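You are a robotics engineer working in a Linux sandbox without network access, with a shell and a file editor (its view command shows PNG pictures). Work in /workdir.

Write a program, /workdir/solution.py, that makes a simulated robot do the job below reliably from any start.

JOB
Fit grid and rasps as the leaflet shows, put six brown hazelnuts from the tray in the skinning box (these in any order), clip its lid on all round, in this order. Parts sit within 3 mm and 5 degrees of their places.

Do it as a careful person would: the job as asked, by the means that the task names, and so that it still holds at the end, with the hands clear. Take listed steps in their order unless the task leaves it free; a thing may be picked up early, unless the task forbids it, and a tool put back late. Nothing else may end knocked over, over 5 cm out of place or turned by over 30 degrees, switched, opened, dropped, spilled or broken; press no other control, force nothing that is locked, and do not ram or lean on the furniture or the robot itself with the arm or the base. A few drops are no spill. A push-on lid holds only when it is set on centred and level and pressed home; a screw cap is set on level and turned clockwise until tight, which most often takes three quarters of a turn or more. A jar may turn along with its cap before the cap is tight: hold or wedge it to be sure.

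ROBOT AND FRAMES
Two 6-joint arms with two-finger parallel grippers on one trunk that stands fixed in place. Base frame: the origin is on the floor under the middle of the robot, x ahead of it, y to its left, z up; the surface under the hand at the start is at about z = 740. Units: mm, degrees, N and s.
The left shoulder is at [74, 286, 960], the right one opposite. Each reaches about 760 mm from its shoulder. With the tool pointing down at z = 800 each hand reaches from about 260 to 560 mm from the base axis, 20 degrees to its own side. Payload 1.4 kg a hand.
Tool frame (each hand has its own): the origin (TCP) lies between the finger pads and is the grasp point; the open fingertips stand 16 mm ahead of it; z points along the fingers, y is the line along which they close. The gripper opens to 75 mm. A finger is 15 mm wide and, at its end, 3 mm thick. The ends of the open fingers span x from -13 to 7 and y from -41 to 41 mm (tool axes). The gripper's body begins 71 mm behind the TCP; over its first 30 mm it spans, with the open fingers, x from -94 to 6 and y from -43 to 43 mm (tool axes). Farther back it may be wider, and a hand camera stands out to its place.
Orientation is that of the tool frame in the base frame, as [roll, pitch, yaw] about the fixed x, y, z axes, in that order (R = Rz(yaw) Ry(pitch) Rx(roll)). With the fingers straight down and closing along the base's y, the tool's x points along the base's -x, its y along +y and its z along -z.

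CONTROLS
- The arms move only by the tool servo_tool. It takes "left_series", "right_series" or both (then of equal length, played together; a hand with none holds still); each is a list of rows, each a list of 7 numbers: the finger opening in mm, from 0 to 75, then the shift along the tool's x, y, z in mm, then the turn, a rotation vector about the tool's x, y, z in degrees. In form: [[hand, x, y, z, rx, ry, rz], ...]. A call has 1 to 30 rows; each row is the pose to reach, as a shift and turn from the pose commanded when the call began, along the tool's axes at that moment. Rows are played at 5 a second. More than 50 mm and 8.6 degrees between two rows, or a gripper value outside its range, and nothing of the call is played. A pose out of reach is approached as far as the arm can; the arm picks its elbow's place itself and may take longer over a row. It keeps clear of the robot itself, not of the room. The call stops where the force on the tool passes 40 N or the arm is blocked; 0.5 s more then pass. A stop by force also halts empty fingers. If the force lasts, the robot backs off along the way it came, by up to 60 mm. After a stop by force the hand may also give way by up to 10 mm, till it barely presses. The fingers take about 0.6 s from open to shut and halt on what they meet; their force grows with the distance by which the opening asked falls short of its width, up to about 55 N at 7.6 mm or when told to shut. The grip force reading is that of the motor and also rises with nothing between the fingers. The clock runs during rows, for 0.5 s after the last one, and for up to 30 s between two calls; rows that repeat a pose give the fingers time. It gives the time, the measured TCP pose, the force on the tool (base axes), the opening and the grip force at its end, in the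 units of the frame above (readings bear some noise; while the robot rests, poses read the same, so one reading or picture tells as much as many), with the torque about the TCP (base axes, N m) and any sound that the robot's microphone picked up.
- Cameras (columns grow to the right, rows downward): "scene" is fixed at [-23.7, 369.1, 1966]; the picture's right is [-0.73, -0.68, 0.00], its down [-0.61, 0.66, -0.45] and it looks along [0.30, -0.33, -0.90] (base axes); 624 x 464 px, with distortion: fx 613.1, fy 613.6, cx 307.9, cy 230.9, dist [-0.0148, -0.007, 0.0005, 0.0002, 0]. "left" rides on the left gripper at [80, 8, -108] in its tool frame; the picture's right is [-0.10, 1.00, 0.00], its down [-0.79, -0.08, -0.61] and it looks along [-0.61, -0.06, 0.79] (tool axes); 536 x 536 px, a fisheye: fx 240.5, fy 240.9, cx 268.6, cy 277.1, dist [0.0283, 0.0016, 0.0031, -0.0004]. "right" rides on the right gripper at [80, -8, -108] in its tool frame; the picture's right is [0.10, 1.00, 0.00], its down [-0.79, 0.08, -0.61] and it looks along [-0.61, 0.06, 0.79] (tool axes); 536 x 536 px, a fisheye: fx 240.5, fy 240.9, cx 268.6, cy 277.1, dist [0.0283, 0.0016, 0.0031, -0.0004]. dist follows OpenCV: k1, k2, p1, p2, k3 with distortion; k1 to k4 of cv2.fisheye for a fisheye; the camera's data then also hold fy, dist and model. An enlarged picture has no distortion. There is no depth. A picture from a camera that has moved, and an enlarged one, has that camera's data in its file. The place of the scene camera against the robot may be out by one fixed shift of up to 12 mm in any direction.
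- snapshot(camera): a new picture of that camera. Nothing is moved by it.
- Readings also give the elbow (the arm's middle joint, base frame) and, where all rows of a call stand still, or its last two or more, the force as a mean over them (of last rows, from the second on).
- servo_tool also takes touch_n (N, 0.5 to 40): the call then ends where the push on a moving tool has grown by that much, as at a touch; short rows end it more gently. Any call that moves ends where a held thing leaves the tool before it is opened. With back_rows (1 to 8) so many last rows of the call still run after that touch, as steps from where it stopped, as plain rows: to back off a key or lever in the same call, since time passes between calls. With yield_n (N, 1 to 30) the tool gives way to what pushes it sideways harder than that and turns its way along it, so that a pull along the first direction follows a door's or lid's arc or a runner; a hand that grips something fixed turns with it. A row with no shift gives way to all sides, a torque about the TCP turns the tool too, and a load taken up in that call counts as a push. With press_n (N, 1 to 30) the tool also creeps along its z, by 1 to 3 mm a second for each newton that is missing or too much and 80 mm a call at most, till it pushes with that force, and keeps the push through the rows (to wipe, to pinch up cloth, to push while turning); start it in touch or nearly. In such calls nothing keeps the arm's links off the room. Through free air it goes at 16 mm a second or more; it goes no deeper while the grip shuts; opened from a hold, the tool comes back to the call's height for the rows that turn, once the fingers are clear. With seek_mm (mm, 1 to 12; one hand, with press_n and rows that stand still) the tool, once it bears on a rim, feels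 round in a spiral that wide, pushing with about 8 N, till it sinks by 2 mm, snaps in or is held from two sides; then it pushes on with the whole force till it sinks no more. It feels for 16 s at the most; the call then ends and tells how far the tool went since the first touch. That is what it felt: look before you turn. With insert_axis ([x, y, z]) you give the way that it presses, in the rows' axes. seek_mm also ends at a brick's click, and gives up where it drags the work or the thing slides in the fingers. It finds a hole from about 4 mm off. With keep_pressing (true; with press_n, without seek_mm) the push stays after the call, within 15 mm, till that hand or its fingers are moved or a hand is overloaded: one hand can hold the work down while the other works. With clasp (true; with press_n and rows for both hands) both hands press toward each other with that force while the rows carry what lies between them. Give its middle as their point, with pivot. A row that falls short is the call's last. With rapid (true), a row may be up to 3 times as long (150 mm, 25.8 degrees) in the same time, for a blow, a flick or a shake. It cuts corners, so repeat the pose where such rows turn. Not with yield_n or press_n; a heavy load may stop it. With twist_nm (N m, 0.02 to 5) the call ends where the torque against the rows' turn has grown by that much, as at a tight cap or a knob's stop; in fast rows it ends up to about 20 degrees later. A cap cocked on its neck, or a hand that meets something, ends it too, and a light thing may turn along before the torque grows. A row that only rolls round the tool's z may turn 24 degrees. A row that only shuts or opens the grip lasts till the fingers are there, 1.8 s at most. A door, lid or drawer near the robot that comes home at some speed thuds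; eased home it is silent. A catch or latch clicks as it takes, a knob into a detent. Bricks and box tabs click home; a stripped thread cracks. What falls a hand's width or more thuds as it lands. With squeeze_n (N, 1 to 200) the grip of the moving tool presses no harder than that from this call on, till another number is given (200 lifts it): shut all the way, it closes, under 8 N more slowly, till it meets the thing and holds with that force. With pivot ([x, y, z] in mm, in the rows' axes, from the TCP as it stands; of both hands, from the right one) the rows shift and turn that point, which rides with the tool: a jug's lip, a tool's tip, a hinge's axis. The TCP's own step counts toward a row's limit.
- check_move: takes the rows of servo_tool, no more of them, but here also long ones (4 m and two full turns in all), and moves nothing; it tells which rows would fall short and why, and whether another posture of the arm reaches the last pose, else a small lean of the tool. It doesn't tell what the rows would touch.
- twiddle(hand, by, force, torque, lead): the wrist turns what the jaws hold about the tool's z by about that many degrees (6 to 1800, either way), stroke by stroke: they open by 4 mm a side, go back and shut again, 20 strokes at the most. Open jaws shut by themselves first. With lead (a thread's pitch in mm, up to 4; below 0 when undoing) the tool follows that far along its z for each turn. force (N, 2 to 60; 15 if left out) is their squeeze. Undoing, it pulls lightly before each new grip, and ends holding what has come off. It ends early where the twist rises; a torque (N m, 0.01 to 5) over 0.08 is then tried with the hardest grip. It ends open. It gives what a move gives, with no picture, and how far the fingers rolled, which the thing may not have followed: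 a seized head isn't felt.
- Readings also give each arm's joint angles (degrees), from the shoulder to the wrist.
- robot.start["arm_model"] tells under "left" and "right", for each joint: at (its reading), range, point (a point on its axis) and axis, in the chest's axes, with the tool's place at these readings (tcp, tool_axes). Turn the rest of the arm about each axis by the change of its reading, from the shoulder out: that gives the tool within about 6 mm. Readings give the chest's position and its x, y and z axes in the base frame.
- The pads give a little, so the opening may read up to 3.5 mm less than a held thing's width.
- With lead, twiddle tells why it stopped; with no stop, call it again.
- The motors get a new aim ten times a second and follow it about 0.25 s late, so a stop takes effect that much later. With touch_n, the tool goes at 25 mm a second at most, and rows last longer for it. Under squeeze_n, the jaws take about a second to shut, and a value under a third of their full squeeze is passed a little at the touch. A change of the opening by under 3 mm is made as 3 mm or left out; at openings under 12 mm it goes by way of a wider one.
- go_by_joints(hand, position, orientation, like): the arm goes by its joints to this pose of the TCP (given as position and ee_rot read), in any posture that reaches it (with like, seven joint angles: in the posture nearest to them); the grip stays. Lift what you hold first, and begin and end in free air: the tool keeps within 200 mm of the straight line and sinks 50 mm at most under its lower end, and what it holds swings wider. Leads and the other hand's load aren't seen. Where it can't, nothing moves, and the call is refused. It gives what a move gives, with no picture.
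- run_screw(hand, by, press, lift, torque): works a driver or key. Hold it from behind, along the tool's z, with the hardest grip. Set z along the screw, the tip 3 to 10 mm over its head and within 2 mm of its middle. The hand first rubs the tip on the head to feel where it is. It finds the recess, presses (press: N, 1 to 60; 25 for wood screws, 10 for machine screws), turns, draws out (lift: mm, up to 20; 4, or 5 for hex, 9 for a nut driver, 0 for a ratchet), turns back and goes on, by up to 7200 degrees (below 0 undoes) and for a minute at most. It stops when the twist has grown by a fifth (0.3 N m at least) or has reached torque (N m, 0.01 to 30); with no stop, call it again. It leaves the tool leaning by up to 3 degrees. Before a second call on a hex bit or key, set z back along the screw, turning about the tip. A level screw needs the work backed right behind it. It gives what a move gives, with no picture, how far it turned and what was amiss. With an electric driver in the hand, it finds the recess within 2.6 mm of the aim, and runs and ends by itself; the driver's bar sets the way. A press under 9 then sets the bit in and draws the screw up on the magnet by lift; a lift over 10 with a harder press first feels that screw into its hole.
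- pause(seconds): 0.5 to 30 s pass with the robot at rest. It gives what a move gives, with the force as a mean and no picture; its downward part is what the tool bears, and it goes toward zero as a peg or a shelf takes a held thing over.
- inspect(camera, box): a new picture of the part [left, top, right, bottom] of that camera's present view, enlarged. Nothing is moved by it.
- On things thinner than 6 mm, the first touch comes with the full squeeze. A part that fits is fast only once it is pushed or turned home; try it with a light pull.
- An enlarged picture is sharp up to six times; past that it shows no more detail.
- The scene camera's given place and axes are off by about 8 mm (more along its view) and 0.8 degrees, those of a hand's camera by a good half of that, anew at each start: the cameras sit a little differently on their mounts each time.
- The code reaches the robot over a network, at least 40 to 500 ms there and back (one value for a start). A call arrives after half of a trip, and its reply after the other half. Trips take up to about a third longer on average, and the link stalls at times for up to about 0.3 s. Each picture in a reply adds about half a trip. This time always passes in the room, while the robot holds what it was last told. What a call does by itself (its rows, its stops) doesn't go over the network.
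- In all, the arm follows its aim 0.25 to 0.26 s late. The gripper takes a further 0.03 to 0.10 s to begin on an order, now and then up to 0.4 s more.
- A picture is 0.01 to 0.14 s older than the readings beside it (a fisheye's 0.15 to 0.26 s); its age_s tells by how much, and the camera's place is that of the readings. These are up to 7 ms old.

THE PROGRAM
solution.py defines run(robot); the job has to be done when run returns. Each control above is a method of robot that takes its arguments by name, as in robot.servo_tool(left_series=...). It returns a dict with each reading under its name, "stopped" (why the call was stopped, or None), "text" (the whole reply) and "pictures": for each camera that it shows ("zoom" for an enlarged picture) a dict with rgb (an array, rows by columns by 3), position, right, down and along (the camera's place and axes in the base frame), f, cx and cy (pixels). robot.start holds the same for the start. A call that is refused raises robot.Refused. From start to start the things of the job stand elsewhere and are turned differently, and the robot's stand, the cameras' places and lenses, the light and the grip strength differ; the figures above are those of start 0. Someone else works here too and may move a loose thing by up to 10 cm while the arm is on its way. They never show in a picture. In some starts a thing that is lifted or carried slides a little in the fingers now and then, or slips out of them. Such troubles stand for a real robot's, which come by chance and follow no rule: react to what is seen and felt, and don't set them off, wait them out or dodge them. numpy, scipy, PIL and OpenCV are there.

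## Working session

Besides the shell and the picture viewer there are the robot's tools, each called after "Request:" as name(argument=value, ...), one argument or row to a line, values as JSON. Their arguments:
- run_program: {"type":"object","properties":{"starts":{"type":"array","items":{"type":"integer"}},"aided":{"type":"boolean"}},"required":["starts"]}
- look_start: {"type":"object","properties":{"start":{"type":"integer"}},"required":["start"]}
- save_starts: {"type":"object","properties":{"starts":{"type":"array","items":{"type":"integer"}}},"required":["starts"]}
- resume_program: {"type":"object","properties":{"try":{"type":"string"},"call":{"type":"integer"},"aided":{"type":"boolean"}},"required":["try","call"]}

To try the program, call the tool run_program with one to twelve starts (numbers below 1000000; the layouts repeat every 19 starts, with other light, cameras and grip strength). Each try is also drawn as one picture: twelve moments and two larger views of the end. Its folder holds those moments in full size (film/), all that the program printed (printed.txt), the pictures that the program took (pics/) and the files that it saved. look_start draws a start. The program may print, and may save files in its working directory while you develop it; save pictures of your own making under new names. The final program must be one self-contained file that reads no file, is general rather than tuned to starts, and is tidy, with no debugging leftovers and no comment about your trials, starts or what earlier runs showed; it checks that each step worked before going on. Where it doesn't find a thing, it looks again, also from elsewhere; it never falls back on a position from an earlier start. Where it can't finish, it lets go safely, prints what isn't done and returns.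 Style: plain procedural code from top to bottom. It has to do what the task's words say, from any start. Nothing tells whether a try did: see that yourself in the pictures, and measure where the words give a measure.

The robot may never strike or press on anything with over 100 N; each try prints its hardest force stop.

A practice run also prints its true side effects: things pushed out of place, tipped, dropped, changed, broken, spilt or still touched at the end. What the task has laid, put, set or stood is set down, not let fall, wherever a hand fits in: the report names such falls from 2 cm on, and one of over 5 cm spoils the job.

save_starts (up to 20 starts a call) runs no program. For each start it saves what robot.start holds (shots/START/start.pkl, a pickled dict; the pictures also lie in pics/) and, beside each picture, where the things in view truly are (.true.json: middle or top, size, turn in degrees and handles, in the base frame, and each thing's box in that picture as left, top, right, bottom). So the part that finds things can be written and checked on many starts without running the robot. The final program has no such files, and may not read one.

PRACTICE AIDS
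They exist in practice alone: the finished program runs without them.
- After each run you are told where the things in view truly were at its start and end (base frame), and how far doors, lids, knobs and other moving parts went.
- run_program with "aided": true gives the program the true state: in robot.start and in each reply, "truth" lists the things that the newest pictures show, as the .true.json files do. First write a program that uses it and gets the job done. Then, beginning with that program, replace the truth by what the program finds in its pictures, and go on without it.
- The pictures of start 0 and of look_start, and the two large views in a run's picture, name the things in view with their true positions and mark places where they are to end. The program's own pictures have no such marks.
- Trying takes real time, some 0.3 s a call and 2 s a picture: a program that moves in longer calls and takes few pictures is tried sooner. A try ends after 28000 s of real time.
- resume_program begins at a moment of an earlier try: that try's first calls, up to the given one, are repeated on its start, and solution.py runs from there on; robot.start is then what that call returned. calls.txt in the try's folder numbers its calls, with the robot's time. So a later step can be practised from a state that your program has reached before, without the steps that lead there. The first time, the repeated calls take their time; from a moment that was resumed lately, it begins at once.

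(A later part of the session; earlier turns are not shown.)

```bash
cd /workdir && cat src/e_room.py src/f_move.py src/g_look.py
```

```text
# ------------------------------------------------------------------ room to move

def walls(a, b, thickness, height):
    return ([((s * (a - thickness), s * a), (-b, b), (0, height)) for s in (1, -1)]
            + [((-a, a), (s * (b - thickness), s * b), (0, height)) for s in (1, -1)])


BULK = dict(box=walls(85, 55, 3, 70) + [((-85, 85), (-55, 55), (0, 15))],
            grid=[((-63, 63), (-50.5, 50.5), (0, 11)), ((-6.5, 6.5), (-6.5, 6.5), (0, 48))],
            rasp=[((-2, 2), (-51, 51), (0, 56)), ((2, 22), (-2, 2), (30, 56))],
            lid=[((-90, 90), (-60, 60), (0, 10)), ((-119, 119), (-28, 28), (2, 8)), ((-45, 45), (-89, 89), (2, 8)),
                 ((-30, 30), (-7, 7), (10, 34))],
            rack=[((-55, 55), (-40, 40), (0, 8)), ((-40, 40), (-40, 40), (0, 26)), ((-50, 50), (-8, 8), (0, 38))],
            tray=walls(90, 75, 10, 16),
            nut=[((-7, 7), (-7, 7), (-7, 7))])
TRUNK = [((-300, 165), (-450, 450), (0, 875))] + [((0, 120), (240 * s, 360 * s), (0, 1040)) for s in (1, -1)]
FOREARM = ((0, 275), (-40, 40), (25, 95))
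WRIST = ((-35, 105), (-40, 40), (-105, 30))
GRIPPER = [((-97, 7), (-45, 45), (-125, -62)), ((-72, -16), (-28, 28), (-195, -125)), ((0, 97), (-20, 20), (-130, -102))]


def kind_of(name):
    return name.split()[-1]


def spaced(first, last, spacing):
    return np.linspace(first, last, 2 + int(np.max(norm(np.subtract(last, first), axis=-1)) / spacing))


def skin(first, last, spacing):
    """Points on the four sides between two four-cornered cross-sections."""
    return np.vstack([spaced(section[k - 1], section[k], spacing)[1:]
                      for section in spaced(first, last, spacing) for k in range(4)])


def block_skin(xs, ys, zs, spacing):
    return skin(*(block((x,), ys, zs)[[0, 1, 3, 2]] for x in xs), spacing)


def hand_points(gap):
    parts = [block_skin(*sides, 20) for sides in GRIPPER]
    for finger in finger_sections(gap):
        parts += [skin(finger[0], finger[2], 5), skin(finger[2], finger[3], 9)]
    return np.vstack(parts)


def hand_blocks(tool, gap):
    slices = [np.linspace(finger[0], finger[3], 5)[k:k + 2].reshape(-1, 3)
              for finger in finger_sections(gap) for k in range(4)]
    return [(tool, sides) for sides in GRIPPER + [np.c_[part.min(0), part.max(0)] for part in slices]]


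def arm_blocks(hand, q=None):
    elbow, forearm, _, tool = true_links(hand, q)
    return [(elbow, FOREARM), (forearm, WRIST)] + hand_blocks(tool, arms[hand]["gap"])


def thing_blocks(name, T=None):
    return [(pose_of(name) if T is None else T, sides) for sides in BULK[kind_of(name)]]


def beside(*without):
    """Blocks, each with its frame, of all that stands on or at the table: the trunk, the leaflet and the things."""
    blocks = [(np.eye(4), sides) for sides in TRUNK]
    if "leaflet" in state:
        blocks += [(state["leaflet"] @ spin(Y, 32), ((0, 200), (-600, 600), (-100, 340)))]
    if "nut" in things:
        blocks += [part for place in state["nuts"] for part in thing_blocks("nut", shift(*place))]
    elif "tray" in things:
        blocks += [(pose_of("tray"), ((-85, 85), (-70, 70), (0, 18)))]
    return blocks + [part for name in things if name not in without for part in thing_blocks(name)]


def obstacles(*without):
    return beside(*without) + [(shift(z=TABLE), ((-2000, 2000), (-2000, 2000), (-500, 0)))]


def distance_to(points, blocks):
    """For each set of points, the least distance (up to 40 mm) to any of the blocks."""
    least = np.full(points.shape[:-2], 40.0)
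    for T, sides in blocks:
        low, high = np.sort(sides).T
        beyond = abs(apply(inv(T @ shift(*(low + high) / 2)), points)) - (high - low) / 2
        least = np.minimum(least, np.maximum(np.maximum(beyond[..., 0], beyond[..., 1]), beyond[..., 2]).min(-1))
    return least


def thing_points(name):
    return np.vstack([block_skin(*sides, 12) for sides in BULK[kind_of(name)]])


def carrier_of(name):
    return things[name]["carrier"] if name in things else None


def held_by(carrier):
    return [name for name in things if carrier_of(name) == carrier]


def in_box():
    return ["box"] + held_by("box")


def free_hands():
    return [hand for hand in SIDE if not held_by(hand)]


def clearance(hand, q, gap, blocks, load=()):
    points = np.vstack([hand_points(gap)] + [apply(inv(tool_pose(hand)) @ pose_of(name), thing_points(name))
                                             for name in load])
    _, forearm, _, tool = true_links(hand, q)
    return distance_to(np.concatenate([apply(tool, points), apply(forearm, block_skin(*WRIST, 40))], -2), blocks)


def awkwardness(hand, poses, gap, blocks, cost=0.0, most=400):
    """Adds to each pose's cost for nearness to joint limits and to obstacles; infinite where it can't be taken.
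    After repeated setbacks chance is added, so that the same way isn't tried again."""
    q = joints_for(hand, poses)
    room = joint_room(q)
    cost = cost + np.where(room > 0, 20 / (abs(room) + 4), np.inf) + (q[:, 4] / 50) ** 2
    cost = cost + np.random.default_rng(state["setbacks"]).uniform(0, max(0, state["setbacks"] - 1), len(cost))
    best = np.argsort(cost)[:min(most, np.isfinite(cost).sum())]
    total = np.full(len(poses), np.inf)
    if len(best):
        free = in_batches(lambda part: clearance(hand, part, gap, blocks), q[best], 100)
        total[best] = cost[best] + np.where(free > 1.5, 12 / np.maximum(free, 1.5), np.inf)
    return total


# ------------------------------------------------------------------ moving

def require(condition, complaint):
    if not condition:
        raise RuntimeError(complaint)


def take_readings(reply):
    for hand, arm in arms.items():
        roll, pitch, yaw = reply[hand + "_ee_rot"]
        read = shift(*reply[hand + "_position"]) @ spin(Z, yaw) @ spin(Y, pitch) @ spin(X, roll)
        arm.update(read=read, q=solve_joints(inv(FOOT[hand]) @ read), gap=reply[hand + "_finger_gap"],
                   force=np.array(reply[hand + "_ft_force"]))


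def picture_pose(picture):
    T = shift(*picture["position"])
    T[:3, :3] = Rotation.from_matrix(np.array([picture[axis] for axis in ("right", "down", "along")]).T).as_matrix()
    return T


def begin(robot):
    things.clear()
    arms.update(left={}, right={})
    state.clear()
    state.update(robot=robot, errors=np.zeros(6 * len(SLOT)), cover=np.eye(6 * len(SLOT)), sounds="", nuts=[],
                 surveys=0, setbacks=0, calibrated=False, delivered=0, filled=False, snapped=False)
    take_readings(robot.start)
    for hand, arm in arms.items():
        lens = robot.start["pictures"][hand]
        arm.update(aim=arm["q"], trim=0.0, stopped=False, opening=min(arm["gap"], 75.0), lens=lens,
                   mount=inv(arm["read"]) @ picture_pose(lens))
        for kind, (value, spread) in ARM_ERRORS.items():
            reset((hand, kind), spread, value)


def play(hand, path, openings=None, **options):
    """Plays rows of joint angles and rests at the last. Tells whether they were played to their end."""
    arm = arms[hand]
    openings = np.broadcast_to(arm["opening"] if openings is None else openings, len(path))
    rows = np.c_[openings, path][[*range(len(path)), -1]]
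    for part in np.array_split(rows, 1 + len(rows) // 22):
        steps = step_of(inv(links(arm["aim"])[-1]) @ links(part[:, 1:])[-1])
        reply = state["robot"].servo_tool(**{hand + "_series": np.c_[part[:, 0], steps].tolist()}, **options)
        take_readings(reply)
        state["sounds"] += "".join(line for line in reply["text"].splitlines() if line.startswith("heard"))
        forget_play(hand, 0.85 * np.exp(-abs(part[-1, 1:] - arm["aim"]).max() / 20))
        arm.update(aim=part[-1, 1:], opening=part[-1, 0])
        if reply["stopped"] or "out of reach" in reply["text"]:
            arm.update(aim=arm["q"], stopped=True)
            return False
    return True


def straight(start, end, pace):
    """Poses along a straight line, at most pace millimetres apart."""
    step = step_of(inv(start) @ end)
    rows = 1 + int(max(norm(step[:3]) / pace, norm(step[3:]) / min(7.5, pace / 2)))
    return start @ step_pose(np.linspace(0, step, rows + 1)[1:])


def follow(hand, poses):
    """Goes through poses from where the tool really stands, leading each joint by its friction. Gives the miss."""
    arm, path = arms[hand], joints_for(hand, poses)
    require(joint_room(path).min() > -3, "a pose is out of the arm's reach")
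    aims = path + arm["trim"] + FRICTION * np.clip((path[-1] - arm["q"]) / 0.15, -1, 1)
    require(play(hand, np.vstack([joint_path([arm["aim"], aims[0]]), aims[1:], aims[-1:]])), "the arm was stopped")
    miss = (tool_pose(hand) - poses[-1])[:3, 3]
    if norm(miss) < (7 if miss[2] < 0 else 3.5):
        arm["trim"] = np.clip(0.9 * arm["trim"] + 0.35 * (path[-1] - arm["q"]), -0.7, 0.7)
    return miss


def slide(hand, T, pace=10.0):
    return follow(hand, straight(tool_pose(hand), T, pace))


def settle(hand, T, tolerance=1.5):
    for _ in range(3):
        if norm(slide(hand, T)) < tolerance:
            return


def press_down(hand, T, force):
    return play(hand, np.linspace(arms[hand]["aim"], pushing(hand, T, -force * UP), 6)[1:])


def set_fingers(hand, opening, **options):
    play(hand, [arms[hand]["aim"]] * 2, opening, **options)


def joint_path(corners):
    """Rows along straight lines in joint space, each within the limits of a row."""
    path = []
    for start, end in zip(corners, corners[1:]):
        tool = links(np.linspace(start, end, 31))[-1]
        steps = step_of(inv(tool[:-1]) @ tool[1:]) * 30
        rows = 1 + int(max(norm(steps[:, :3], axis=1).max() / 28, norm(steps[:, 3:], axis=1).max() / 7.5))
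        path += list(np.linspace(start, end, rows + 1)[1:])


def find_command(hand):
    """After a stop the command is known only roughly: it is where the free arm comes to rest from either side."""
    arm, rests = arms[hand], []
    if arm["stopped"] or norm((links(arm["aim"])[-1] - links(arm["q"])[-1])[:3, 3]) > 9:
        for side in (0.7, -0.7):
            play(hand, arm["aim"] + side * np.outer((1, 1, 0, 0), (1, 1, -1, 1, 1, 1)))
            rests.append(arm["q"])
        arm.update(aim=np.mean(rests, 0), trim=0.0, stopped=False)


def travel(hand, T):
    """Takes a hand, with what it holds, to a pose by the lowest way that keeps clear of everything."""
    find_command(hand)
    start, end, load = arms[hand]["aim"], joints_for(hand, T), held_by(hand)
    require(joint_room(end) > -3, "a pose is out of the arm's reach")
    blocks, gap = obstacles(*load) + arm_blocks(OTHER[hand]), max(arms[hand]["gap"], arms[hand]["opening"])
    ends = clearance(hand, [start, end], gap, blocks, load)
    random = np.random.default_rng(0)
    for size in np.linspace(0, 1, 60):
        detours = size * (random.uniform(0, 1, (2, 1)) * (0, -70, 25, 20, 0, 0) + random.normal(0, 10, (2, 6)))
        corners = np.clip(np.linspace(start, end, 9)[[1, 7]] + detours, LOWEST - 3, HIGHEST + 3)
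        path = joint_path([start, *corners, end] if size else [start, end])
        fine = np.vstack([(np.vstack([start, path[:-1]]) + path) / 2, path])
        away = norm(links(fine)[-1][:, None, :3, 3] - links([start, end])[-1][:, :3, 3], axis=2)
        needed = np.minimum(ends + away / 2, np.maximum(ends, 0) + away / 8).min(1) - 3
        if np.all(clearance(hand, fine, gap, blocks, load) > np.minimum(18, needed)):
            require(play(hand, path), "the arm was stopped on its way")
            return
    raise RuntimeError("no free way was found for the arm")


LOOKOUTS = ((330, 200, 990, 0), (430, 90, 985, 22), (460, 330, 995, 14))


def lookout(hand, k):
    x, y, z, tilt = LOOKOUTS[k]
    return shift(x, y * SIDE[hand], z) @ spin(Y, -tilt) @ DOWN


def park(hand):
    """Takes a hand out of the other's way; with a load it stays over the table."""
    T = lookout(hand, 0) if held_by(hand) else tool_pose(hand, (40 * SIDE[hand], 0, 105, 65, 0, 0))
    if norm(step_of(inv(T) @ tool_pose(hand))) > 20:
        travel(hand, T)


# ------------------------------------------------------------------ looking

def take_picture(hand, points=None, margin=12):
    """A picture from a hand's camera, enlarged round the given points of the room where that gains detail."""
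    lens, picture = arms[hand]["lens"], None
    if points is not None:
        pixels = project(lens, apply(inv(camera_pose(hand)), points))
        centre = np.array([lens["cx"], lens["cy"]])
        low, high = np.clip([pixels.min(0) - margin, pixels.max(0) + margin], centre - 200, centre + 200)
        half = max((high - low).max() / 2, 40)
        middle = np.clip((low + high) / 2, centre - 200 + half, centre + 200 - half)
        if half < 160:
            box = [int(v) for v in (*(middle - half), *(middle + half))]
            picture = state["robot"].inspect(camera=hand, box=box)["pictures"]["zoom"]
    picture = picture or state["robot"].snapshot(camera=hand)["pictures"][hand]
    camera = camera_pose(hand)
    grippers = [faces_of(apply(inv(camera) @ tool_pose(owner), solid)) for owner in SIDE
                for solid in finger_solids(arms[owner]["gap"]) + [block((-100, 8), (-62, 62), (-200, -58))]]
    return situate(dict(picture, hand=hand, q=arms[hand]["q"], grippers=grippers,
                        float=picture["rgb"].astype(np.float32)))


def situate(picture):
    """Notes in a picture where, by the present estimate, its camera stood and where the box's walls veil it."""
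    camera = camera_pose(picture["hand"], picture["q"])
    picture.update(pose=camera, veil=solids_of(things.keys() & {"box"}, camera))
    return picture


def solids_of(names, camera, margin=0.0):
    return [faces_of(apply(inv(camera) @ T, block(*sides))) - (0, 0, 0, margin)
            for name in names for T, sides in thing_blocks(name)]


def model_of(name):
    return things[name].get("model", MODELS[kind_of(name)])


def screens_for(picture, name):
    """The solids, in the camera's frame, that may hide a thing: the two grippers and the other parts."""
    others = [other for other in things if other != name and kind_of(other) in ("grid", "rasp", "rack", "lid")]
    box = solids_of(things.keys() & {"box"}, picture["pose"], 2.0) if name in RASPS else []
    return picture["grippers"] + solids_of(others, picture["pose"]) + box


def measure(picture, name, least=0.62):
    """Fits a thing to a picture near where it is expected, and corrects the estimate. Gives the fit's merit."""
    def predict(errors):
        return inv(camera_pose(picture["hand"], picture["q"], errors)) @ pose_of(name, errors)

    model, screens = model_of(name), screens_for(picture, name)
    cover = uncertainty(predict) + np.diag([0.7, 0.7, 0.7, 0.3, 0.3, 0.3]) ** 2
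    poses = [predict(state["errors"])]
    if norm(poses[0][:3, 3]) > picture["f"]:
        model = model.get("rough", model)
    if np.trace(cover) > 8:
        poses.append(search(picture, model, poses[0], np.linalg.cholesky(cover), screens)[0])
    reaches = (2.5, 2, 1.2, 1.2) if "rough" in model else (4, 3, 2, 1.2, 1.2)
    fit = max((refine(picture, model, T, cover, screens, reaches) for T in poses), key=lambda fit: fit["share"])
    return fit["merit"] if fit["share"] > least and fit["merit"] > 20 * model["clear"] and absorb(predict, fit) else 0


def picture_of(hand, *names):
    return take_picture(hand, np.vstack([apply(pose_of(name), model_of(name)["corners"]) for name in names]))


def track(picture, name):
    """Measures a thing that may have been nudged along the table. Where the clear box is faint, its grid tells."""
    mover = "box" if things[name]["carrier"] == "box" else name
    for spread in (0.4, 4.0):
        before = state["cover"].copy()
        loosen(mover, spread * np.array([1, 1, 0, 0, 0, 0.6]), shift(*pose_of(mover)[:3, 3]))
        if measure(picture, name):
            return True
        state["cover"] = before
    return name == "box" and is_fitted("grid") and track(picture, "grid")


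def spots_on(name, a, b, height):
    return apply(pose_of(name), block(np.arange(-a, a + 1, 1.5), np.arange(-b, b + 1, 1.5), (height,)))


def track_nut(picture, colour):
    found = find_nuts([picture], spots_on("nut", 10, 10, 0), colour)
    if found:
        believe("nut", shift(*found[0]), np.ones(6))
    return bool(found)


def is_hidden(picture, name):
    T = inv(picture["pose"]) @ pose_of(name)
    return len(visible_edges(picture, model_of(name), T, screens_for(picture, name), True)["pixel"]) < 14


def find_again(hand, *names):
    """Measures things in one new picture. Tells whether the first of them is there, as far as can be seen."""
    picture = picture_of(hand, *names)
    if names == ("nut",):
        return any(track_nut(picture, colour) for colour in ("brown", "reddish"))
    return [track(picture, name) for name in names][0] or is_hidden(picture, names[0])


def find_camera(hand):
    """Measures where the camera sits on its mount, from a picture of the fingertips."""
    def predict(errors):
        return inv(camera_mount(hand, errors))

    picture = take_picture(hand, apply(tool_pose(hand), block((-30, 7), (-48, 48), (-25, 16))))
    model = make_model("dark", finger_solids(arms[hand]["gap"]), piece=4.0)
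    T = predict(state["errors"])
    screens = [faces_of(apply(T, block((-100, 8), (-70, 70), (-130, -22))))]
    cover = uncertainty(predict) + np.diag([0.5, 0.5, 0.5, 0.05, 0.05, 0.05]) ** 2
    T = search(picture, model, T, np.linalg.cholesky(cover), screens, (5, 2.5))[0]
    fit = refine(picture, model, T, cover, screens, (2, 1.2, 0.8, 0.8))
    return fit["share"] > 0.75 and absorb(predict, fit)


def view(T, hands=SIDE, roll=None):
    """Takes a camera close to a pose, straight above it or with the wrist rolled as told. Gives the hand."""
    yaw, tilt, lean, back = combinations(range(0, 360, 15), range(-20, 50, 10), (-20, 0, 20), (90, 120, 160, 220, 300))
    place = T[:2, 3]
    poses = shift(*place, TABLE + 35) @ pinch(yaw, tilt, 16) @ spin(X, lean) @ shift(-30, 0, -back)
    choices = []
    for hand in hands:
        cost = abs(back - 110) / 30 + np.where(poses[:, 2, 3] > TABLE + 110, 0, np.inf)
        if roll is None:
            cost += norm((poses @ camera_mount(hand))[:, :2, 3] - place, axis=1) / 15
        else:
            cost += ((joints_for(hand, poses)[:, 5] - roll) / 30) ** 2
        cost = awkwardness(hand, poses, arms[hand]["opening"], obstacles(), cost)
        choices.append((cost.min(), hand, cost.argmin()))
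    cost, hand, k = min(choices)
    require(np.isfinite(cost), "no camera can get near enough")
    park(OTHER[hand])
    travel(hand, poses[k])
    return hand
```

```bash
cd /workdir && cat src/h_find.py; cat dev/hooks.py dev/u.py dev/x5.py
```

```text
# ------------------------------------------------------------------ finding the things

FLAT = np.array([1, 1, 0.02, 0.02, 0.02, 0.8])
FREE = np.ones(6)
VOXEL = 4.0
SPACE = np.stack(np.meshgrid(np.arange(100, 900, VOXEL), np.arange(-600, 760, VOXEL),
                             TABLE + np.arange(0, 116, VOXEL), indexing="ij"), -1).astype(np.float32)


def filled(xs, ys, zs, spacing):
    return block(*(np.linspace(low, high, 1 + int(np.ceil((high - low) / spacing))) for low, high in (xs, ys, zs)))


def outline(a, b, z, spacing):
    corners = block((-a, a), (-b, b), (z,))[[0, 1, 3, 2]]
    return np.vstack([spaced(corners[k - 1], corners[k], spacing)[1:-1] for k in range(4)])


def probes(colour, height, inside, outside):
    """Points that have a thing's colour and points round it that have not; each group weighs the same."""
    weights = [np.full(len(group), sign / len(group) / len(groups))
               for sign, groups in ((1, inside), (-1, outside)) for group in groups]
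    return dict(colour=colour, height=height, points=np.vstack(inside + outside), weights=np.concatenate(weights))


def on_hinges(xs, ys):
    return np.vstack([apply(hinge, block(xs, half * np.array(ys), (1,))) for hinge, half in HINGES])


PROBES = dict(
    grid=probes("teal", 10, [outline(58, 46, 10, 16), filled((-40, 40), (-30, 30), (10, 10), 20)],
                [outline(71, 58, 10, 16)]),
    lid=probes("teal", 24, [on_hinges((4, 18), (-0.7, 0.7)), on_hinges((11,), (-0.6, -0.2, 0.2, 0.6)),
                            filled((-26, 26), (0, 0), (16, 30), 14)],
               [outline(65, 35, 8, 25), on_hinges((34,), (-0.5, 0.5)), on_hinges((12,), (-1.3, 1.3))]),
    box=probes("pale", 32, [outline(79, 49, 66, 20), outline(79, 49, 4, 20)],
               [outline(97, 67, 70, 20), outline(93, 63, 0, 20)]),
    tray=probes("pale", 8, [outline(82, 67, 12, 20), outline(70, 55, 4, 20)], [outline(98, 83, 12, 20)]),
    rack=probes("walnut", 8, [outline(50, 35, 8, 14), filled((-30, 30), (-20, 20), (8, 8), 20)],
                [outline(62, 47, 8, 14)]),
    leaflet=probes("pale", 16, [filled((8, 8), (-200, 200), (8, 8), 20),
                                apply(spin(Y, 35), block((0,), (-200, 200), (30, 60, 90, 120)))],
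                   [filled((-12, -12), (-200, 200), (0, 0), 20), block((0, 20, 40), (-225, 225), (0,))]))


def sightlines(picture):
    """Notes where each point of the space lies in a picture, and whether a gripper or its load hides it."""
    loads = solids_of(held_by("left") + held_by("right"), situate(picture)["pose"], 5)
    coarse = SPACE[::3, ::3, ::3]
    shown = in_view(picture, coarse.reshape(-1, 3) + VOXEL, loads)[1].reshape(coarse.shape[:3])
    picture.update(shown=shown[np.ix_(*(np.arange(n) // 3 for n in SPACE.shape[:3]))],
                   pixels=np.array([project(picture, apply(inv(picture["pose"]), slab)) for slab in SPACE], np.float32))
    return picture


def evidence(pictures, colour):
    """For each point of the space over the table, how well the pictures agree that it has the colour."""
    total, count, least = 0.0, 0.0, 1.0
    for picture in pictures:
        like = sample(cv2.GaussianBlur(colour_map(picture, colour), (0, 0), 1.2), picture["pixels"])
        total, count = total + like * picture["shown"], count + picture["shown"]
        least = np.minimum(least, np.where(picture["shown"], like, 1))
    doubt = np.maximum(0.3, min(2, len(pictures)) - count)
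    return (0.7 * total + 0.3 * least * count + 0.5 * doubt * (colour == "pale")) / (count + doubt)


def scatter(spots, weights, count):
    """Upright poses, turned at random, on spots drawn by their weights."""
    random, chance = np.random.default_rng(0), weights.ravel().astype(float) ** 4 + 1e-9
    spots = spots.reshape(-1, 3)[random.choice(len(chance), count, p=chance / chance.sum())]
    return shift(*spots.T) @ spin(Z, random.uniform(0, 360, count))


def climb(rate, poses, freedom, least, most, symmetric=False):
    """Improves the best poses by ever smaller random steps. Gives the distinct ones that rate above the least."""
    random, scores = np.random.default_rng(0), in_batches(rate, poses, 3000)
    for count, size in ((800, 9), (500, 7), (300, 5), (200, 4), (200, 3), (150, 2), (150, 2), (150, 1)):
        poses = poses[np.argsort(-scores)[:count]]
        steps = random.normal(0, size, (16 * len(poses), 6)) * freedom
        steps[::16] = 0
        tries = np.repeat(poses, 16, 0) @ step_pose(steps)
        scores = in_batches(rate, tries, 3000).reshape(-1, 16)
        poses, scores = tries[16 * np.arange(len(poses)) + scores.argmax(1)], scores.max(1)
    found = []
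    while len(found) < most and scores.max() > least:
        found.append(poses[scores.argmax()])
        alike = (poses[:, :3, :2] * found[-1][:3, :2]).sum((1, 2))
        near = norm((poses - found[-1])[:, :3, 3], axis=1) < 15
        scores[near & ((abs(alike) if symmetric else alike) > 1.9)] = least
    return found


def guesses(kind, pictures, heights=(0,), freedom=(1, 1, 0, 0, 0, 0.8)):
    """The likeliest poses of a thing that stands at one of the heights, clear of the large things on the table."""
    def rate(poses):
        cells = np.rint((apply(poses, probe["points"]) - SPACE[0, 0, 0]) / VOXEL).astype(int)
        cells = np.ravel_multi_index(np.moveaxis(cells, -1, 0), volume.shape, "clip")
        scores = volume.ravel()[cells] @ probe["weights"]
        for place in taken:
            scores *= norm((poses - place)[:, :3, 3] * (1, 1, 8), axis=1) > 90
        if kind == "leaflet":
            away = (poses - pose_of("box"))[:, :3, 3]
            scores *= (poses[:, 0, 0] > 0.8) & ((away * poses[:, :3, 0]).sum(1) > 45) & (norm(away, axis=1) < 380)
        return scores

    probe = PROBES[kind]
    taken = [pose_of(name) for name in ("grid", "lid", "box", "tray")
             if name != kind and name in things and not things[name]["carrier"]]
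    volume = evidence(pictures, probe["colour"])
    poses = [scatter(SPACE[:, :, 0] + height * UP, volume[:, :, round((height + probe["height"]) / VOXEL)], 60000)
             for height in heights]
    return climb(rate, np.concatenate(poses), freedom, 0.15, 8 if kind == "tray" else 4, True)


def silhouette(picture, name):
    mask = np.zeros(picture["rgb"].shape[:2], np.uint8)
    for T, sides in thing_blocks(name):
        pixels = project(picture, apply(inv(picture["pose"]) @ T, block_skin(*sides, 25)))
        cv2.fillConvexPoly(mask, cv2.convexHull(np.clip(pixels, -9999, 9999).round().astype(np.int32)), 1)
    return cv2.dilate(mask, np.ones((3, 3)))


def rasp_guesses(pictures, others):
    """The poses at which a rasp explains most orange that the other rasps don't, and covers least else."""
    def rate(poses):
        total = 0.0
        for picture, gain in zip(pictures, gains):
            local = inv(picture["pose"]) @ poses
            facing = abs(unit(np.einsum("nji,nj->ni", local[:, :3, :3], local[:, :3, 3])))
            for points, areas in parts:
                total += sample(gain, project(picture, apply(local, points))).mean(1) * (facing @ areas)
        lowest = apply(poses, block((0,), (-51, 51), (-28, 28)))[..., 2].min(1) - TABLE
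        resting = ramp(lowest, -14, 0) * (0.7 + 0.3 * ramp(lowest, 25, 9))
        return total * resting * (0.8 + 0.2 * ramp(tilt_of(poses), 30, 0))

    parts = [(filled((0, 0), (-46, 46), (-23, 23), 12), (5712, 224, 408)),
             (filled((8, 19), (0, 0), (6, 24), 10), (0, 400, 80))]
    gains = []
    for picture in pictures:
        orange = colour_map(picture, "orange")
        hidden = np.max([silhouette(picture, "box")] + [colour_map(picture, c) for c in ("dark", "walnut", "glare")], 0)
        gain = orange - (1 - orange) ** 2 * (1.6 - 1.1 * hidden)
        for other in others:
            gain = np.minimum(gain, 1 - silhouette(picture, other))
        gains.append(np.pad(cv2.GaussianBlur(gain, (0, 0), 1.0)[1:-1, 1:-1], 1))
    poses = scatter(SPACE, evidence(pictures, "orange"), 24000)
    poses[:12000] = poses[:12000] @ spin(Y, np.tile((0, 0, -90, 56), 3000))
    poses[12000:, :3, :3] = Rotation.random(12000, 0).as_matrix()
    found = climb(rate, poses, FREE, 800, 3)
    if found:
        flips = np.array(found)[:, None] @ step_pose(np.c_[np.zeros((4, 3)), 180 * np.eye(4, 3)])
        found = climb(rate, np.repeat(flips.reshape(-1, 4, 4), 5, 0), 0.4 * FREE, 800, 4)
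    return [T @ shift(z=-28) for T in found]


def remeasure(picture, name):
    """Measures a thing in a picture that was taken earlier, in another posture."""
    forget_play(picture["hand"], 0)
    merit = measure(situate(picture), name, 0.62 if "box" in things else 0.85)
    forget_play(picture["hand"], 0)
    return merit


def settle_on(name, pictures, poses, spread, witness=None):
    """Believes the pose at which most edges of a thing, or of what rides on it, are found. Tells whether any are."""
    def estimate():
        return {key: state[key].copy() for key in ("errors", "cover")}, {key: dict(things[key]) for key in things}

    def restore(errors, beliefs):
        state.update({key: errors[key].copy() for key in errors})
        things.clear()
        things.update({key: dict(beliefs[key]) for key in beliefs})

    results = [(25, estimate())]
    for T in poses:
        believe(name, T, spread)
        nearest = sorted(pictures, key=lambda picture: norm((picture["pose"] - T)[:3, 3]))[:5]
        merit = sum(remeasure(picture, witness or name) for picture in nearest)
        results.append((merit * 0.97 ** len(results), estimate()))
        restore(*results[0][1])
    best = max(results, key=lambda result: result[0])
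    restore(*best[1])
    return best is not results[0]


def survey_pictures():
    """Pictures of the whole table from three places with each hand; each survey takes them from other places."""
    pictures, random = [], np.random.default_rng(state["surveys"])
    for hand in SIDE:
        park(OTHER[hand])
        if not held_by(hand):
            arms[hand]["opening"] = 75.0
        for k in range(len(LOOKOUTS)):
            travel(hand, shift(*random.uniform(-20, 30, 2) * (state["surveys"] > 0)) @ lookout(hand, k))
            pictures.append(take_picture(hand))
    state["surveys"] += 1
    return [sightlines(picture) for picture in pictures]


def align_cameras(pictures):
    """Makes the first pictures agree with each other, by the lid and the grid that stand out in each of them."""
    for name in ("lid", "grid"):
        for picture in pictures:
            if settle_on(name, [picture], guesses(name, [picture])[:1], (30, 30, 0.2, 0.1, 0.1, 6)):
                break
        for other in pictures:
            if name in things and other is not picture:
                remeasure(other, name)
        for picture in pictures:
            sightlines(picture)


def as_before(name, poses):
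    """The pose that a thing had, and new poses turned the way round that is nearest to it."""
    if name not in things:
        return poses
    before = pose_of(name)
    return [before] + [T @ spin(Z, 180 * (T[:3, 0] @ before[:3, 0] < 0)) for T in poses]


def lay_in_box(name):
    """Lets a part ride with the box if it lies over it."""
    if np.all(abs(apply(inv(pose_of("box")) @ pose_of(name), (0, 0, 20))[:2]) < (85, 55)):
        believe(name, pose_of(name), FREE, "box")


def find_box(pictures):
    witness = "lid" if "lid" in in_box() else "box"
    poses = guesses("box", pictures) + (guesses("lid", pictures, (65,)) if witness == "lid" else [])
    poses = [upright(T) for T in as_before("box", poses)]
    found = settle_on("box", pictures, poses, 5 * FLAT, witness)
    if witness == "lid" and not found:
        del things["lid"]
    require(found, "the box isn't found")


def find_flat_part(name, pictures):
    if not settle_on(name, pictures, as_before(name, guesses(name, pictures)), 5 * FLAT):
        require(settle_on(name, pictures, guesses(name, pictures, (8, 28, 48, 68), FREE), 4 * FREE),
                f"the {name} isn't found")
    lay_in_box(name)


def find_surroundings(pictures):
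    """Finds the tray, by the nuts in it, and the rack and the leaflet, which the hands have to keep off."""
    def nuts_in(T):
        spots = apply(T, filled((-75, 75), (-60, 60), (9, 9), 3))
        return sum(len(find_nuts(pictures, spots, colour)) for colour in ("reddish", "dark"))

    trays = guesses("tray", pictures)
    counts = [nuts_in(T) for T in trays]
    trays = [T @ spin(Z, yaw) for T, count in zip(trays, counts) for yaw in (0, 90) if count >= max(3, *counts) - 1]
    found = settle_on("tray", pictures, as_before("tray", trays[:4]), 5 * FLAT)
    for T in guesses("rack", pictures)[:1]:
        believe("rack", upright(T), FLAT)
    for T in guesses("leaflet", pictures)[:1]:
        state["leaflet"] = upright(T)
    require(found or "tray" in things, "the tray isn't found")


def find_rasps(pictures):
    """Finds the loose rasps, each in turn with the other set aside, first from afar and then from close by."""
    def guess(name):
        poses = rasp_guesses(pictures, (things.keys() & RASPS) - {name})
        require(poses, f"the {name} isn't found")
        believe(name, poses[0], 4 * FREE)
        return poses

    loose = [name for name in RASPS if not carrier_of(name)]
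    for name in loose:
        things.pop(name, None)
    for name in loose + loose[:-1]:
        guess(name)
    if state["calibrated"]:
        for name, roll in itertools.product(loose, (None, 50)):
            hand = view(pose_of(name), free_hands(), roll)
            pictures = pictures + [sightlines(take_picture(hand))]
        for name in loose:
            require(settle_on(name, pictures, guess(name), 3 * FREE), f"the {name} isn't found")
        for name, T in zip(loose, sorted(map(pose_of, loose), key=lambda T: tilt_of(T) < 45)):
            believe(name, T, 2 * FREE)  # a lying rasp goes first, while both seats are free
            lay_in_box(name)


def check_box():
    """Looks into the box, from more sides if need be, and forgets the parts that aren't where they were put."""
    pictures, missing = [], set(held_by("box"))
    for name in held_by("box"):
        seats = [pose_of("box") @ seat for seat in SEATS[kind_of(name)] if is_seated(name, seat)]
        believe(name, seats[0] if seats else pose_of(name), (2 if seats else 5) * FREE, "box")
    for roll in (None, 60, -60):
        pictures.append(picture_of(view(pose_of("box"), free_hands(), roll), "box"))
        require(track(pictures[-1], "box"), "the box isn't where it was")
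        missing -= {name for name in held_by("box") if measure(situate(pictures[-1]), name)}
        if not missing and all(is_seated(name) for name in held_by("box")):
            break
    for name in missing:
        del things[name]
    return pictures[0]


def survey():
    """Looks over the whole table and finds the box and, unless a load hides the view, the loose parts."""
    pictures = survey_pictures()
    if "box" not in things:
        align_cameras(pictures)
    find_box(pictures)
    find_surroundings(pictures)
    if held_by("box") and "lid" not in in_box():
        pictures.append(sightlines(check_box()))
    if len(free_hands()) == 2 or not things.keys() >= PARTS:
        for name in ("grid", "lid"):
            if not carrier_of(name):
                find_flat_part(name, pictures)
        find_rasps([sightlines(picture) for picture in pictures])
    if "table" not in state:
        points = np.vstack([apply(pose_of(name), thing_points(name)) for name in things])
        state["table"] = ConvexHull(points[:, :2]).equations


def calibrate():
    """Learns each arm's errors from close looks at the grid and the box with the wrist rolled both ways."""
    for hand in SIDE:
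        for kind in ("zero", "sag", "foot"):
            reset((hand, kind), ARM_ERRORS[kind][1], state["errors"][SLOT[hand, kind]])
        arms[hand]["opening"] = 16
        seen = [measure(picture_of(view(pose_of(name), [hand], roll), name), name) > 0
                for name, roll in (("grid", 0), ("box", -60), ("box", 60), ("grid", 30))]
        require(find_camera(hand) + sum(seen) > 3, f"the {hand} camera doesn't find the things from close by")
    state["calibrated"] = True
    del state["table"]
    survey()


# ================================================================== development hooks
import pickle, time, builtins, sys


def print(*a, **k):
    with open("log.txt", "a") as f:
        builtins.print(*a, **k, file=f)
    if not str(a[0] if a else "").startswith("   "):
        builtins.print(*a, **k)


np.set_printoptions(precision=1, suppress=True, linewidth=170)
DEV = dict(n=0, calls=0, truth={}, pic=None, fits=[])
TRUE_NAME = {"box": "skinning box", "grid": "grid", "lid": "skinning box lid", "rasp": "rasp plate", "rack": "plate rack", "tray": "tray", "nut": "brown hazelnut"}


class Spy:
    def __init__(self, robot):
        self.robot, self.start, self.Refused = robot, robot.start, robot.Refused
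        if len(robot.start["pictures"]) < 3:
            self.start = dict(robot.start, pictures={c: self.snapshot(camera=c)["pictures"][c] for c in ("scene", "left", "right")})
        self.note(robot.start)

    def note(self, r):
        if r.get("truth"):
            DEV["last"] = r["truth"]
            for t in r["truth"]:
                DEV["truth"][t["name"]] = t
        DEV["t"] = r.get("t", DEV.get("t"))

    def __getattr__(self, name):
        def call(**kw):
            r = getattr(self.robot, name)(**kw)
            DEV["calls"] += 1
            self.note(r)
            if name == "servo_tool":
                DEV["reply"] = r
                extra = [l for l in r["text"].splitlines() if not l.startswith(("left_", "right_", "chest", "t:", "stops so far", "stopped in", "left joints allow", "right joints allow"))]
                if r["stopped"] or extra:
                    print("   !", DEV["calls"], r["stopped"], "|".join(extra)[:300])
            return r
        return call


def flush_picture():
    p = DEV["pic"]
    if p is not None:
        im = p["rgb"].copy()
        for f in DEV["fits"]:
            if "edges" in f:
                e = f["edges"]
                for u, a, ok in zip(e["pixel"], e["along"], f["found"]):
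                    cv2.line(im, tuple(((u - .5 * a) * 16).astype(int)), tuple(((u + .5 * a) * 16).astype(int)), (0, 0, 255) if ok else (255, 0, 0), 1, cv2.LINE_AA, 4)
        cv2.imwrite(f"o{DEV['n']:03d}.jpg", im[:, :, ::-1])
    DEV.update(pic=None, fits=[])


def dump_state():
    return dict(calls=DEV["calls"], state={k: v for k, v in state.items() if k not in ("robot", "views")}, things={k: {a: b for a, b in v.items() if a != "model"} for k, v in things.items()},
                arms={h: {k: v for k, v in a.items() if k != "lens"} for h, a in arms.items()})


_take_picture, _refine, _measure, _begin = take_picture, refine, measure, begin


def begin(robot):
    _begin(Spy(robot))


def take_picture(hand, *a, **k):
    flush_picture()
    p = _take_picture(hand, *a, **k)
    DEV.update(pic=p, n=DEV["calls"])
    pickle.dump(dict(dump_state(), pic={k: v for k, v in p.items() if k not in ("float",)}, truth=DEV.get("last")), open(f"log{DEV['n']:03d}.pkl", "wb"))
    return p


def refine(*a, **k):
    f = _refine(*a, **k)
    DEV.setdefault("tries", []).append(f)
    return f


def measure(picture, name, *a, **k):
    DEV["tries"] = []
    before = inv(camera_pose(picture["hand"])) @ pose_of(name)
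    ok = _measure(picture, name, *a, **k)
    f = max(DEV["tries"], key=lambda f: (("surprise" in f), f["share"]))
    DEV["fits"].append(f)
    d = step_of(inv(before) @ inv(camera_pose(picture["hand"])) @ pose_of(name))
    print(" " * (sys._getframe(1).f_code.co_name == "remeasure") + f"   {DEV['n']} {picture['hand'][0]} {name}: {'ok' if ok else 'NO'} {f['share']:.2f}/{f.get('merit',0):.0f} s{f.get('surprise', -1):.0f}", *d.round(1))
    return ok


def scene_picture(tag, around=None, radius=170):
    p = state["robot"].start["pictures"]["scene"]
    c = apply(inv(picture_pose(p)), pose_of("box")[:3, 3] + 50 * UP if around is None else around)
    u, w = project(p, c), p["f"] * radius / c[2]
    u = np.clip(u, w, np.array(p["rgb"].shape[1::-1]) - w)
    r = state["robot"].inspect(camera="scene", box=[int(v) for v in (*(u - w), *(u + w))])
    cv2.imwrite(f"s{DEV['calls']:03d}_{tag}.jpg", r["pictures"]["zoom"]["rgb"][:, :, ::-1])
    return r


def tell(*names):
    for t in DEV.get("last") or []:
        if any(n in t["name"] for n in names) and "inside" not in t["name"]:
            print("   truth", t["name"], *[t[k] for k in ("centre", "yaw", "tilt", "now") if k in t])


def checkpoint(tag):
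    print("==", tag, DEV["calls"])
    pickle.dump(dump_state(), open(f"ck_{DEV['calls']:03d}.pkl", "wb"))


def restore(robot, data):
    DEV["calls"] = data.get("calls", 88)
    begin(robot)
    state.update(data["state"])
    things.update(data["things"])
    for h in SIDE:
        arms[h].update(data["arms"][h])


_play = play
MOVES = []


def play(h, path, *a, **k):
    before = (arms[h]["aim"].copy(), arms[h]["q"].copy())
    r = _play(h, path, *a, **k)
    MOVES.append(dict(h=h, call=DEV["calls"], before=before, path=np.array(path), q=arms[h]["q"], F=arms[h]["force"], M=DEV["reply"][h + "_wrist_torque"], ok=r, gap=arms[h]["gap"]))
    pickle.dump(MOVES, open("moves.pkl", "wb"))
    return r


def brief(*names):
    print("   T", *[f'{t["name"].replace("skinning ", "").replace("box ", "")} {[int(c) for c in t["centre"]] if "now" not in t else ""} {t.get("yaw", "")} {t.get("now", t.get("tilt"))};' for t in DEV.get("last") or [] if any(n in t["name"] for n in names) and "inside" not in t["name"]])


_follow = follow


def follow(h, poses):
    m = _follow(h, poses)
    print("   >", DEV["calls"], h[0], "miss", *m.round(1), "gap", arms[h]["gap"], *[step_of(inv(pose_of("box")) @ pose_of(n))[:3] for n in held_by(h)])
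    return m


def _wrap(name):
    f = globals()[name]

    def g(*a, **k):
        import traceback
        print("   >>", DEV["calls"], name, *[x for x in a if isinstance(x, str)])
        try:
            return f(*a, **k)
        except Exception as e:
            print("   !!", DEV["calls"], repr(e), [x.name for x in traceback.extract_tb(e.__traceback__) if x.name != "g"])
            raise
        finally:
            if name == "survey":
                print("   found", *[f"{n} {step_of(pose_of(n)).round()};" for n in things], step_of(state.get("leaflet", np.eye(4))).round())
            if name not in ("slide_box", "put_down", "stray_nuts", "hand_over"):
                pickle.dump(dump_state(), open(f"ck_{DEV['calls']:03d}.pkl", "wb"))
    globals()[name] = g


for _n in "survey calibrate fit_part fill_box fit_lid clip_lid put_box_back slide_box put_down stray_nuts hand_over".split():
    _wrap(_n)
_run, _begin2, _find_camera = run, begin, find_camera


def run(robot):
    import traceback
    global begin, find_camera
    if "CK" in globals():
        restore(robot, CK)
        if "lid" in things and "clips" in things["lid"]:
            things["lid"]["model"] = lid_model(things["lid"]["clips"])
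        begin = lambda robot: None
        find_camera = lambda h: True
    try:
        _run(robot)
    except Exception:
        print(traceback.format_exc()[-700:])
    if "box" in things:
        scene_picture("end")
    flush_picture()


def seen(h):
    state["robot"].snapshot(camera=h)
    return [(t["name"][:3], np.array(t["centre"]), t["yaw"], t["tilt"]) for t in DEV["last"] if "nut" in t["name"] or t["name"] == "tray"]


def run(robot):
    begin(robot)
    for hand in SIDE:
        find_camera(hand)
    survey(); calibrate()
    out = {}
    for rnd in range(4):
        brown, burnt = nuts_waiting()
        for k in range(len(brown)):
            sq = (1, 3)[(k + rnd) % 2]
            believe("nut", shift(*brown[k]), FREE)
            state["nuts"] = (brown + burnt)[:k] + (brown + burnt)[k + 1:]
            c = best_grip("nut", lambda h, f: 2.0 * (h == "left"))
            if not c or c[0] == "left": continue
            h, family, grip = c
            arms[h]["opening"] = 28
            travel(h, pose_of("nut") @ grip @ shift(z=-35))
            if not find_again(h, "nut"): continue
            a = seen(h)
            T = pose_of("nut") @ grip @ shift(y=2)
            settle(h, T)
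            t0 = DEV["t"]
            set_fingers(h, 0, squeeze_n=sq)
            g, t1 = arms[h]["gap"], DEV["t"]
            if g > 18: set_fingers(h, 0)
            slide(h, shift(z=35) @ T, 8)
            b = seen(h)
            tr = [norm(x[1] - y[1]) for x in a for y in b if x[0] == y[0] == "tra"]
            moved = [int(min(norm(y[1] - x[1]) for x in a)) for y in b if y[1][2] < 755 and min(norm(y[1] - x[1]) for x in a if x[0] == y[0] or 1) < 25 and not any(norm(y[1] - x[1]) < 6 and abs(x[3] - y[3]) + abs(wrap(x[2] - y[2])) < 8 for x in a)]
            out.setdefault(sq, []).append(f"{t1 - t0:.1f}s g{g:.0f}/{arms[h]['gap']:.0f} t{max(tr + [0]):.0f} {moved or ''}")
            slide(h, shift(z=1) @ T, 8)
            set_fingers(h, 26)
            slide(h, shift(z=35) @ T)
        del things["nut"]
    for k, v in out.items():
        print(k, "|".join(v))
```

```bash
cd /workdir && cat dev/tbn.py dev/tm.py; ls runs; ls runs/022; ls runs/022/* | head -30; grep -rl "pushed out" runs --include=*.txt --include=*.json | head
```

```text
from util import *
for run in sys.argv[1:]:
    known=[];print(run,end=': ')
    for f in sorted(glob.glob(f'../runs/{run}/log*.pkl')):
        l=pickle.load(open(f,'rb'))
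        for t in l['truth'] or []:
            k=(*map(int,t['centre']),int(t.get('yaw',0)),t.get('tilt')) if 'burnt' in t['name'] else None
            if k and k not in known: known.append(k);print(l['calls'],*k,end='; ')
    print()
from util import *
import os
# moves of tray / nuts in the tray according to the truth
for run in sys.argv[1:]:
    known=[];print(run,end=': ')
    for f in sorted(glob.glob(f'../runs/{run}/log*.pkl')):
        l=pickle.load(open(f,'rb'))
        for t in l['truth'] or []:
            if (('nut' in t['name'] and t['centre'][2]<753) or t['name'] in('tray','plate rack')) and not any(k[0]==t['name'] and np.abs(np.subtract(k[1],t['centre'])).max()<(2 if 'nut' not in t['name'] else 4) for k in known):
                known.append((t['name'],t['centre']))
                if l['calls']>30:print(l['calls'],t['name'][:5],*[int(c) for c in t['centre'][:2]],end='; ')
    print()
002_start12
003_start12
004_start3
004_start5
004_start9
005_start17
005_start2
005_start9
006_start0
006_start13
007_start0
008_start0
009_start0
010_start0
011_start0
012_start0
013_start0
013_start9
014_start1
014_start16
014_start9
015_start1
015_start5
015_start7
015_start9
016_start1
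016_start11
016_start18
016_start3
016_start4
016_start8
017_start0
017_start10
017_start14
017_start6
018_start11
018_start12
018_start14
018_start15
018_start17
018_start18
018_start3
019_start0
020_start3
021_start3
022_start20
022_start21
022_start22
022_start23
022_start24
022_start26
022_start27
022_start30
022_start33
022_start34
023_start23
024_start23
024_start24ls: cannot access 'runs/022': No such file or directory
ls: cannot access 'runs/022/*': No such file or directory
```

```bash
cd /workdir/dev && python3 tbn.py $(ls ../runs | grep -E "^0(1[3-8]|22)") | cut -c1-420; ls ../runs/022_start23 | grep -v -E "^(log[0-9]|o[0-9]|ck_)"; cat ../runs/022_start23/printed.txt | tail -20
```

```text
013_start0: 1 290 -200 749 179 26; 1 354 -163 749 -116 26; 
013_start9: 1 324 -302 749 176 26; 12 390 -267 749 -118 26; 
014_start1: 1 272 -141 749 -177 26; 1 333 -99 749 -112 26; 
014_start16: 1 266 -125 749 -179 26; 1 329 -86 749 -114 26; 166 329 -85 749 -114 26; 182 328 -84 749 -114 26; 182 265 -124 749 -179 26; 229 265 -123 749 -179 26; 239 328 -83 749 -114 26; 248 264 -122 749 -180 26; 256 327 -83 749 -114 26; 
014_start9: 1 324 -302 749 176 26; 12 390 -267 749 -118 26; 
015_start1: 1 272 -141 749 -177 26; 1 333 -99 749 -112 26; 
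015_start5: 1 432 -206 749 -21 26; 1 475 -267 749 -86 26; 
015_start7: 1 274 -253 749 -178 26; 1 337 -212 749 -113 26; 
015_start9: 1 324 -302 749 176 26; 12 390 -267 749 -118 26; 
016_start1: 1 272 -141 749 -177 26; 1 333 -99 749 -112 26; 
016_start11: 1 388 -79 749 170 26; 1 457 -53 749 -125 26; 
016_start18: 1 364 -232 749 177 26; 1 429 -197 749 -118 26; 
016_start3: 1 369 -219 749 76 26; 1 424 -169 749 11 26; 
016_start4: 7 429 -160 749 -117 26; 12 364 -196 749 178 26; 
016_start8: 1 266 -305 749 -180 26; 1 330 -267 749 -115 26; 169 330 -266 749 -115 26; 176 266 -305 749 180 26; 
017_start0: 1 290 -200 749 179 26; 1 354 -163 749 -116 26; 184 354 -162 749 -116 26; 191 290 -199 749 179 26; 198 353 -162 749 -116 26; 205 289 -199 749 179 26; 226 353 -161 749 -116 26; 233 289 -198 749 179 26; 240 352 -161 749 -116 26; 254 352 -160 749 -116 26; 
017_start10: 1 319 -79 749 174 26; 1 387 -48 749 -121 26; 361 386 -49 749 -121 26; 361 319 -80 749 173 26; 406 319 -80 749 174 26; 420 320 -80 749 174 26; 434 387 -49 749 -121 26; 
017_start14: 1 318 -82 749 179 26; 1 382 -45 749 -116 26; 
017_start6: 1 268 -233 749 179 26; 1 332 -196 749 -116 26; 164 332 -196 749 -117 26; 171 268 -233 749 178 26; 204 339 -198 750 -140 78; 211 267 -232 749 178 26; 289 337 -200 749 -141 77; 319 337 -199 749 -140 77; 326 267 -231 749 178 26; 
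018_start11: 1 388 -79 749 170 26; 1 457 -53 749 -125 26; 274 458 -53 749 -125 26; 
018_start12: 1 364 -221 749 176 26; 1 430 -187 749 -119 26; 308 429 -187 749 -119 26; 325 429 -186 749 -119 26; 
018_start14: 1 318 -82 749 179 26; 1 382 -45 749 -116 26; 196 383 -45 749 -116 26; 213 383 -44 749 -117 26; 213 319 -81 749 178 26; 231 384 -44 749 -117 26; 411 320 -57 749 -21 128; 416 318 -84 749 180 26; 
018_start15: 1 324 -83 749 -175 26; 1 384 -39 749 -110 26; 249 383 -39 749 -110 26; 249 323 -83 749 -175 26; 272 383 -38 749 -110 26; 272 323 -82 749 -175 26; 295 389 -42 749 -133 77; 319 386 -44 749 -132 79; 343 387 -44 749 -132 79; 367 382 -38 749 -113 26; 367 322 -82 749 -175 26; 
018_start17: 1 394 -243 749 180 26; 1 458 -204 749 -115 26; 210 459 -205 749 -115 26; 210 395 -243 749 180 26; 226 460 -205 749 -115 26; 226 395 -243 749 179 26; 242 461 -205 749 -116 26; 242 396 -243 749 179 26; 258 461 -205 749 -115 26; 258 397 -243 749 179 26; 
018_start18: 1 364 -232 749 177 26; 1 429 -197 749 -118 26; 274 429 -196 749 -118 26; 274 364 -231 749 177 26; 
018_start3: 1 369 -219 749 76 26; 1 424 -169 749 11 26; 336 423 -169 749 11 26; 343 354 -213 750 48 127; 369 422 -169 749 11 26; 376 353 -213 750 48 127; 386 422 -170 749 11 26; 393 352 -214 750 48 127; 
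022_start20: 1 272 -141 749 -177 26; 1 333 -100 749 -112 26; 185 333 -99 749 -112 26; 
022_start21: 1 321 -181 749 176 26; 1 387 -147 749 -119 26; 202 320 -181 749 176 26; 221 386 -147 749 -119 26; 307 386 -146 749 -119 26; 
022_start22: 1 369 -219 749 76 26; 16 424 -169 749 11 26; 
022_start23: 1 364 -196 749 178 26; 1 429 -160 749 -117 26; 248 429 -161 749 -117 26; 255 364 -197 749 178 26; 266 434 -165 749 -140 77; 285 432 -167 749 -139 79; 292 363 -197 749 178 26; 303 438 -172 749 -155 128; 310 364 -198 749 178 26; 321 435 -173 749 -156 123; 
022_start24: 1 432 -206 749 -21 26; 1 475 -267 749 -86 26; 211 474 -267 749 -86 26; 242 432 -205 749 -21 26; 249 475 -266 749 -86 26; 281 438 -201 749 -43 79; 
022_start26: 1 274 -253 749 -178 26; 1 337 -212 749 -113 26; 205 274 -252 749 -178 26; 272 336 -210 749 -112 26; 280 274 -251 749 -178 26; 
022_start27: 1 266 -305 749 -180 26; 1 330 -267 749 -115 26; 183 329 -265 749 -115 26; 190 266 -304 749 -180 26; 237 329 -264 749 -115 26; 244 266 -303 749 -180 26; 
022_start30: 1 388 -79 749 170 26; 1 457 -53 749 -125 26; 281 388 -80 749 170 26; 357 387 -80 749 170 26; 
022_start33: 1 318 -82 749 179 26; 1 382 -45 749 -116 26; 
022_start34: 1 324 -83 749 -175 26; 11 384 -39 749 -110 26; 
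calls.txt
film
film.png
log.txt
moves.pkl
pics
printed.txt
s455_end.jpg
solution.py
Setback: the box isn't where it was
Setback: the box isn't where it was
```

```bash
cd /workdir && tail -3 runs/024_start23/printed.txt runs/024_start24/printed.txt; tail -n 12 runs/023_start23/printed.txt | cut -c1-600; ls dev
```

```text
N 0 z28.4 g28 |z5.2 g28 [-6.2,11.1,12.2]|z5.3 g15 [-5.8,10.5,12.3]bro[0,1,0] bro[-1,0,0] bro[1,0,0] bur[-1,0,0]|z16.2 g15 bro[1,0,10] bro[-1,0,0]|z16.9 g15 bro[0,0,1]|z38.7 g15 bro[0,0,21]
N 0 z28.2 g28 |z5.2 g28 [-10.4,-6.1,12.2]bro[1,0,0]|z5.2 g16 [-10.4,-6.9,11.2]bro[1,-1,1] tra[1,0,0]|z15.2 g16 bro[1,0,9]|z16.3 g16 bro[0,1,1]|z38.1 g16 bro[0,0,22]
N 0 z27.3 g28 |z5.3 g28 [-6.4,-12.4,12.3]bur[1,0,0]|z5.4 g17 [-5.7,-11.8,12.4]tra[-1,0,0] bur[-1,0,0]|z15.8 g17 bro[1,0,10]|z17.2 g16 bro[0,0,1]|z39.4 g16 bro[0,0,22]
N 0 z28.7 g28 |z5.2 g28 [-14.0,1.3,12.2]|z5.1 g15 [-14.0,1.3,11.1]bro[0,0,1] bur[0,1,0]|z14.5 g15 bro[1,0,8]|z15.7 g15 bro[0,0,1]|z37.5 g15 bro[0,0,21]
base.py
cal_004_start3.pkl
cal_004_start5.pkl
cal_004_start9.pkl
cal_005_start17.pkl
cal_005_start2.pkl
cal_005_start9.pkl
col.py
e1.py
e2.py
e3.py
ed.py
f1.txt
f2.txt
fake.py
fing.py
fits.pkl
fr.py
fr2.py
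g.py
hooks.py
k.py
k2.py
l2.sh
lay.py
leaf.py
lg.sh
mv.py
s1.txt
s2.txt
shape.py
st.sh
t1.py
t1.txt
t2.py
t3.py
t4.py
tb.py
tbn.py
tc.py
td.py
td2.py
td3.py
td4.py
td5.py
td6.py
tg.py
tg2.py
tg3.py
th.py
th2.py
tm.py
tn.py
tn2.py
tomo.py
tp.py
tr.py
trk.py
tw.py
u.py
util.py
x1.py
x2.py
x3.py
x4.py
x5.pytail: option used in invalid context -- 3
```

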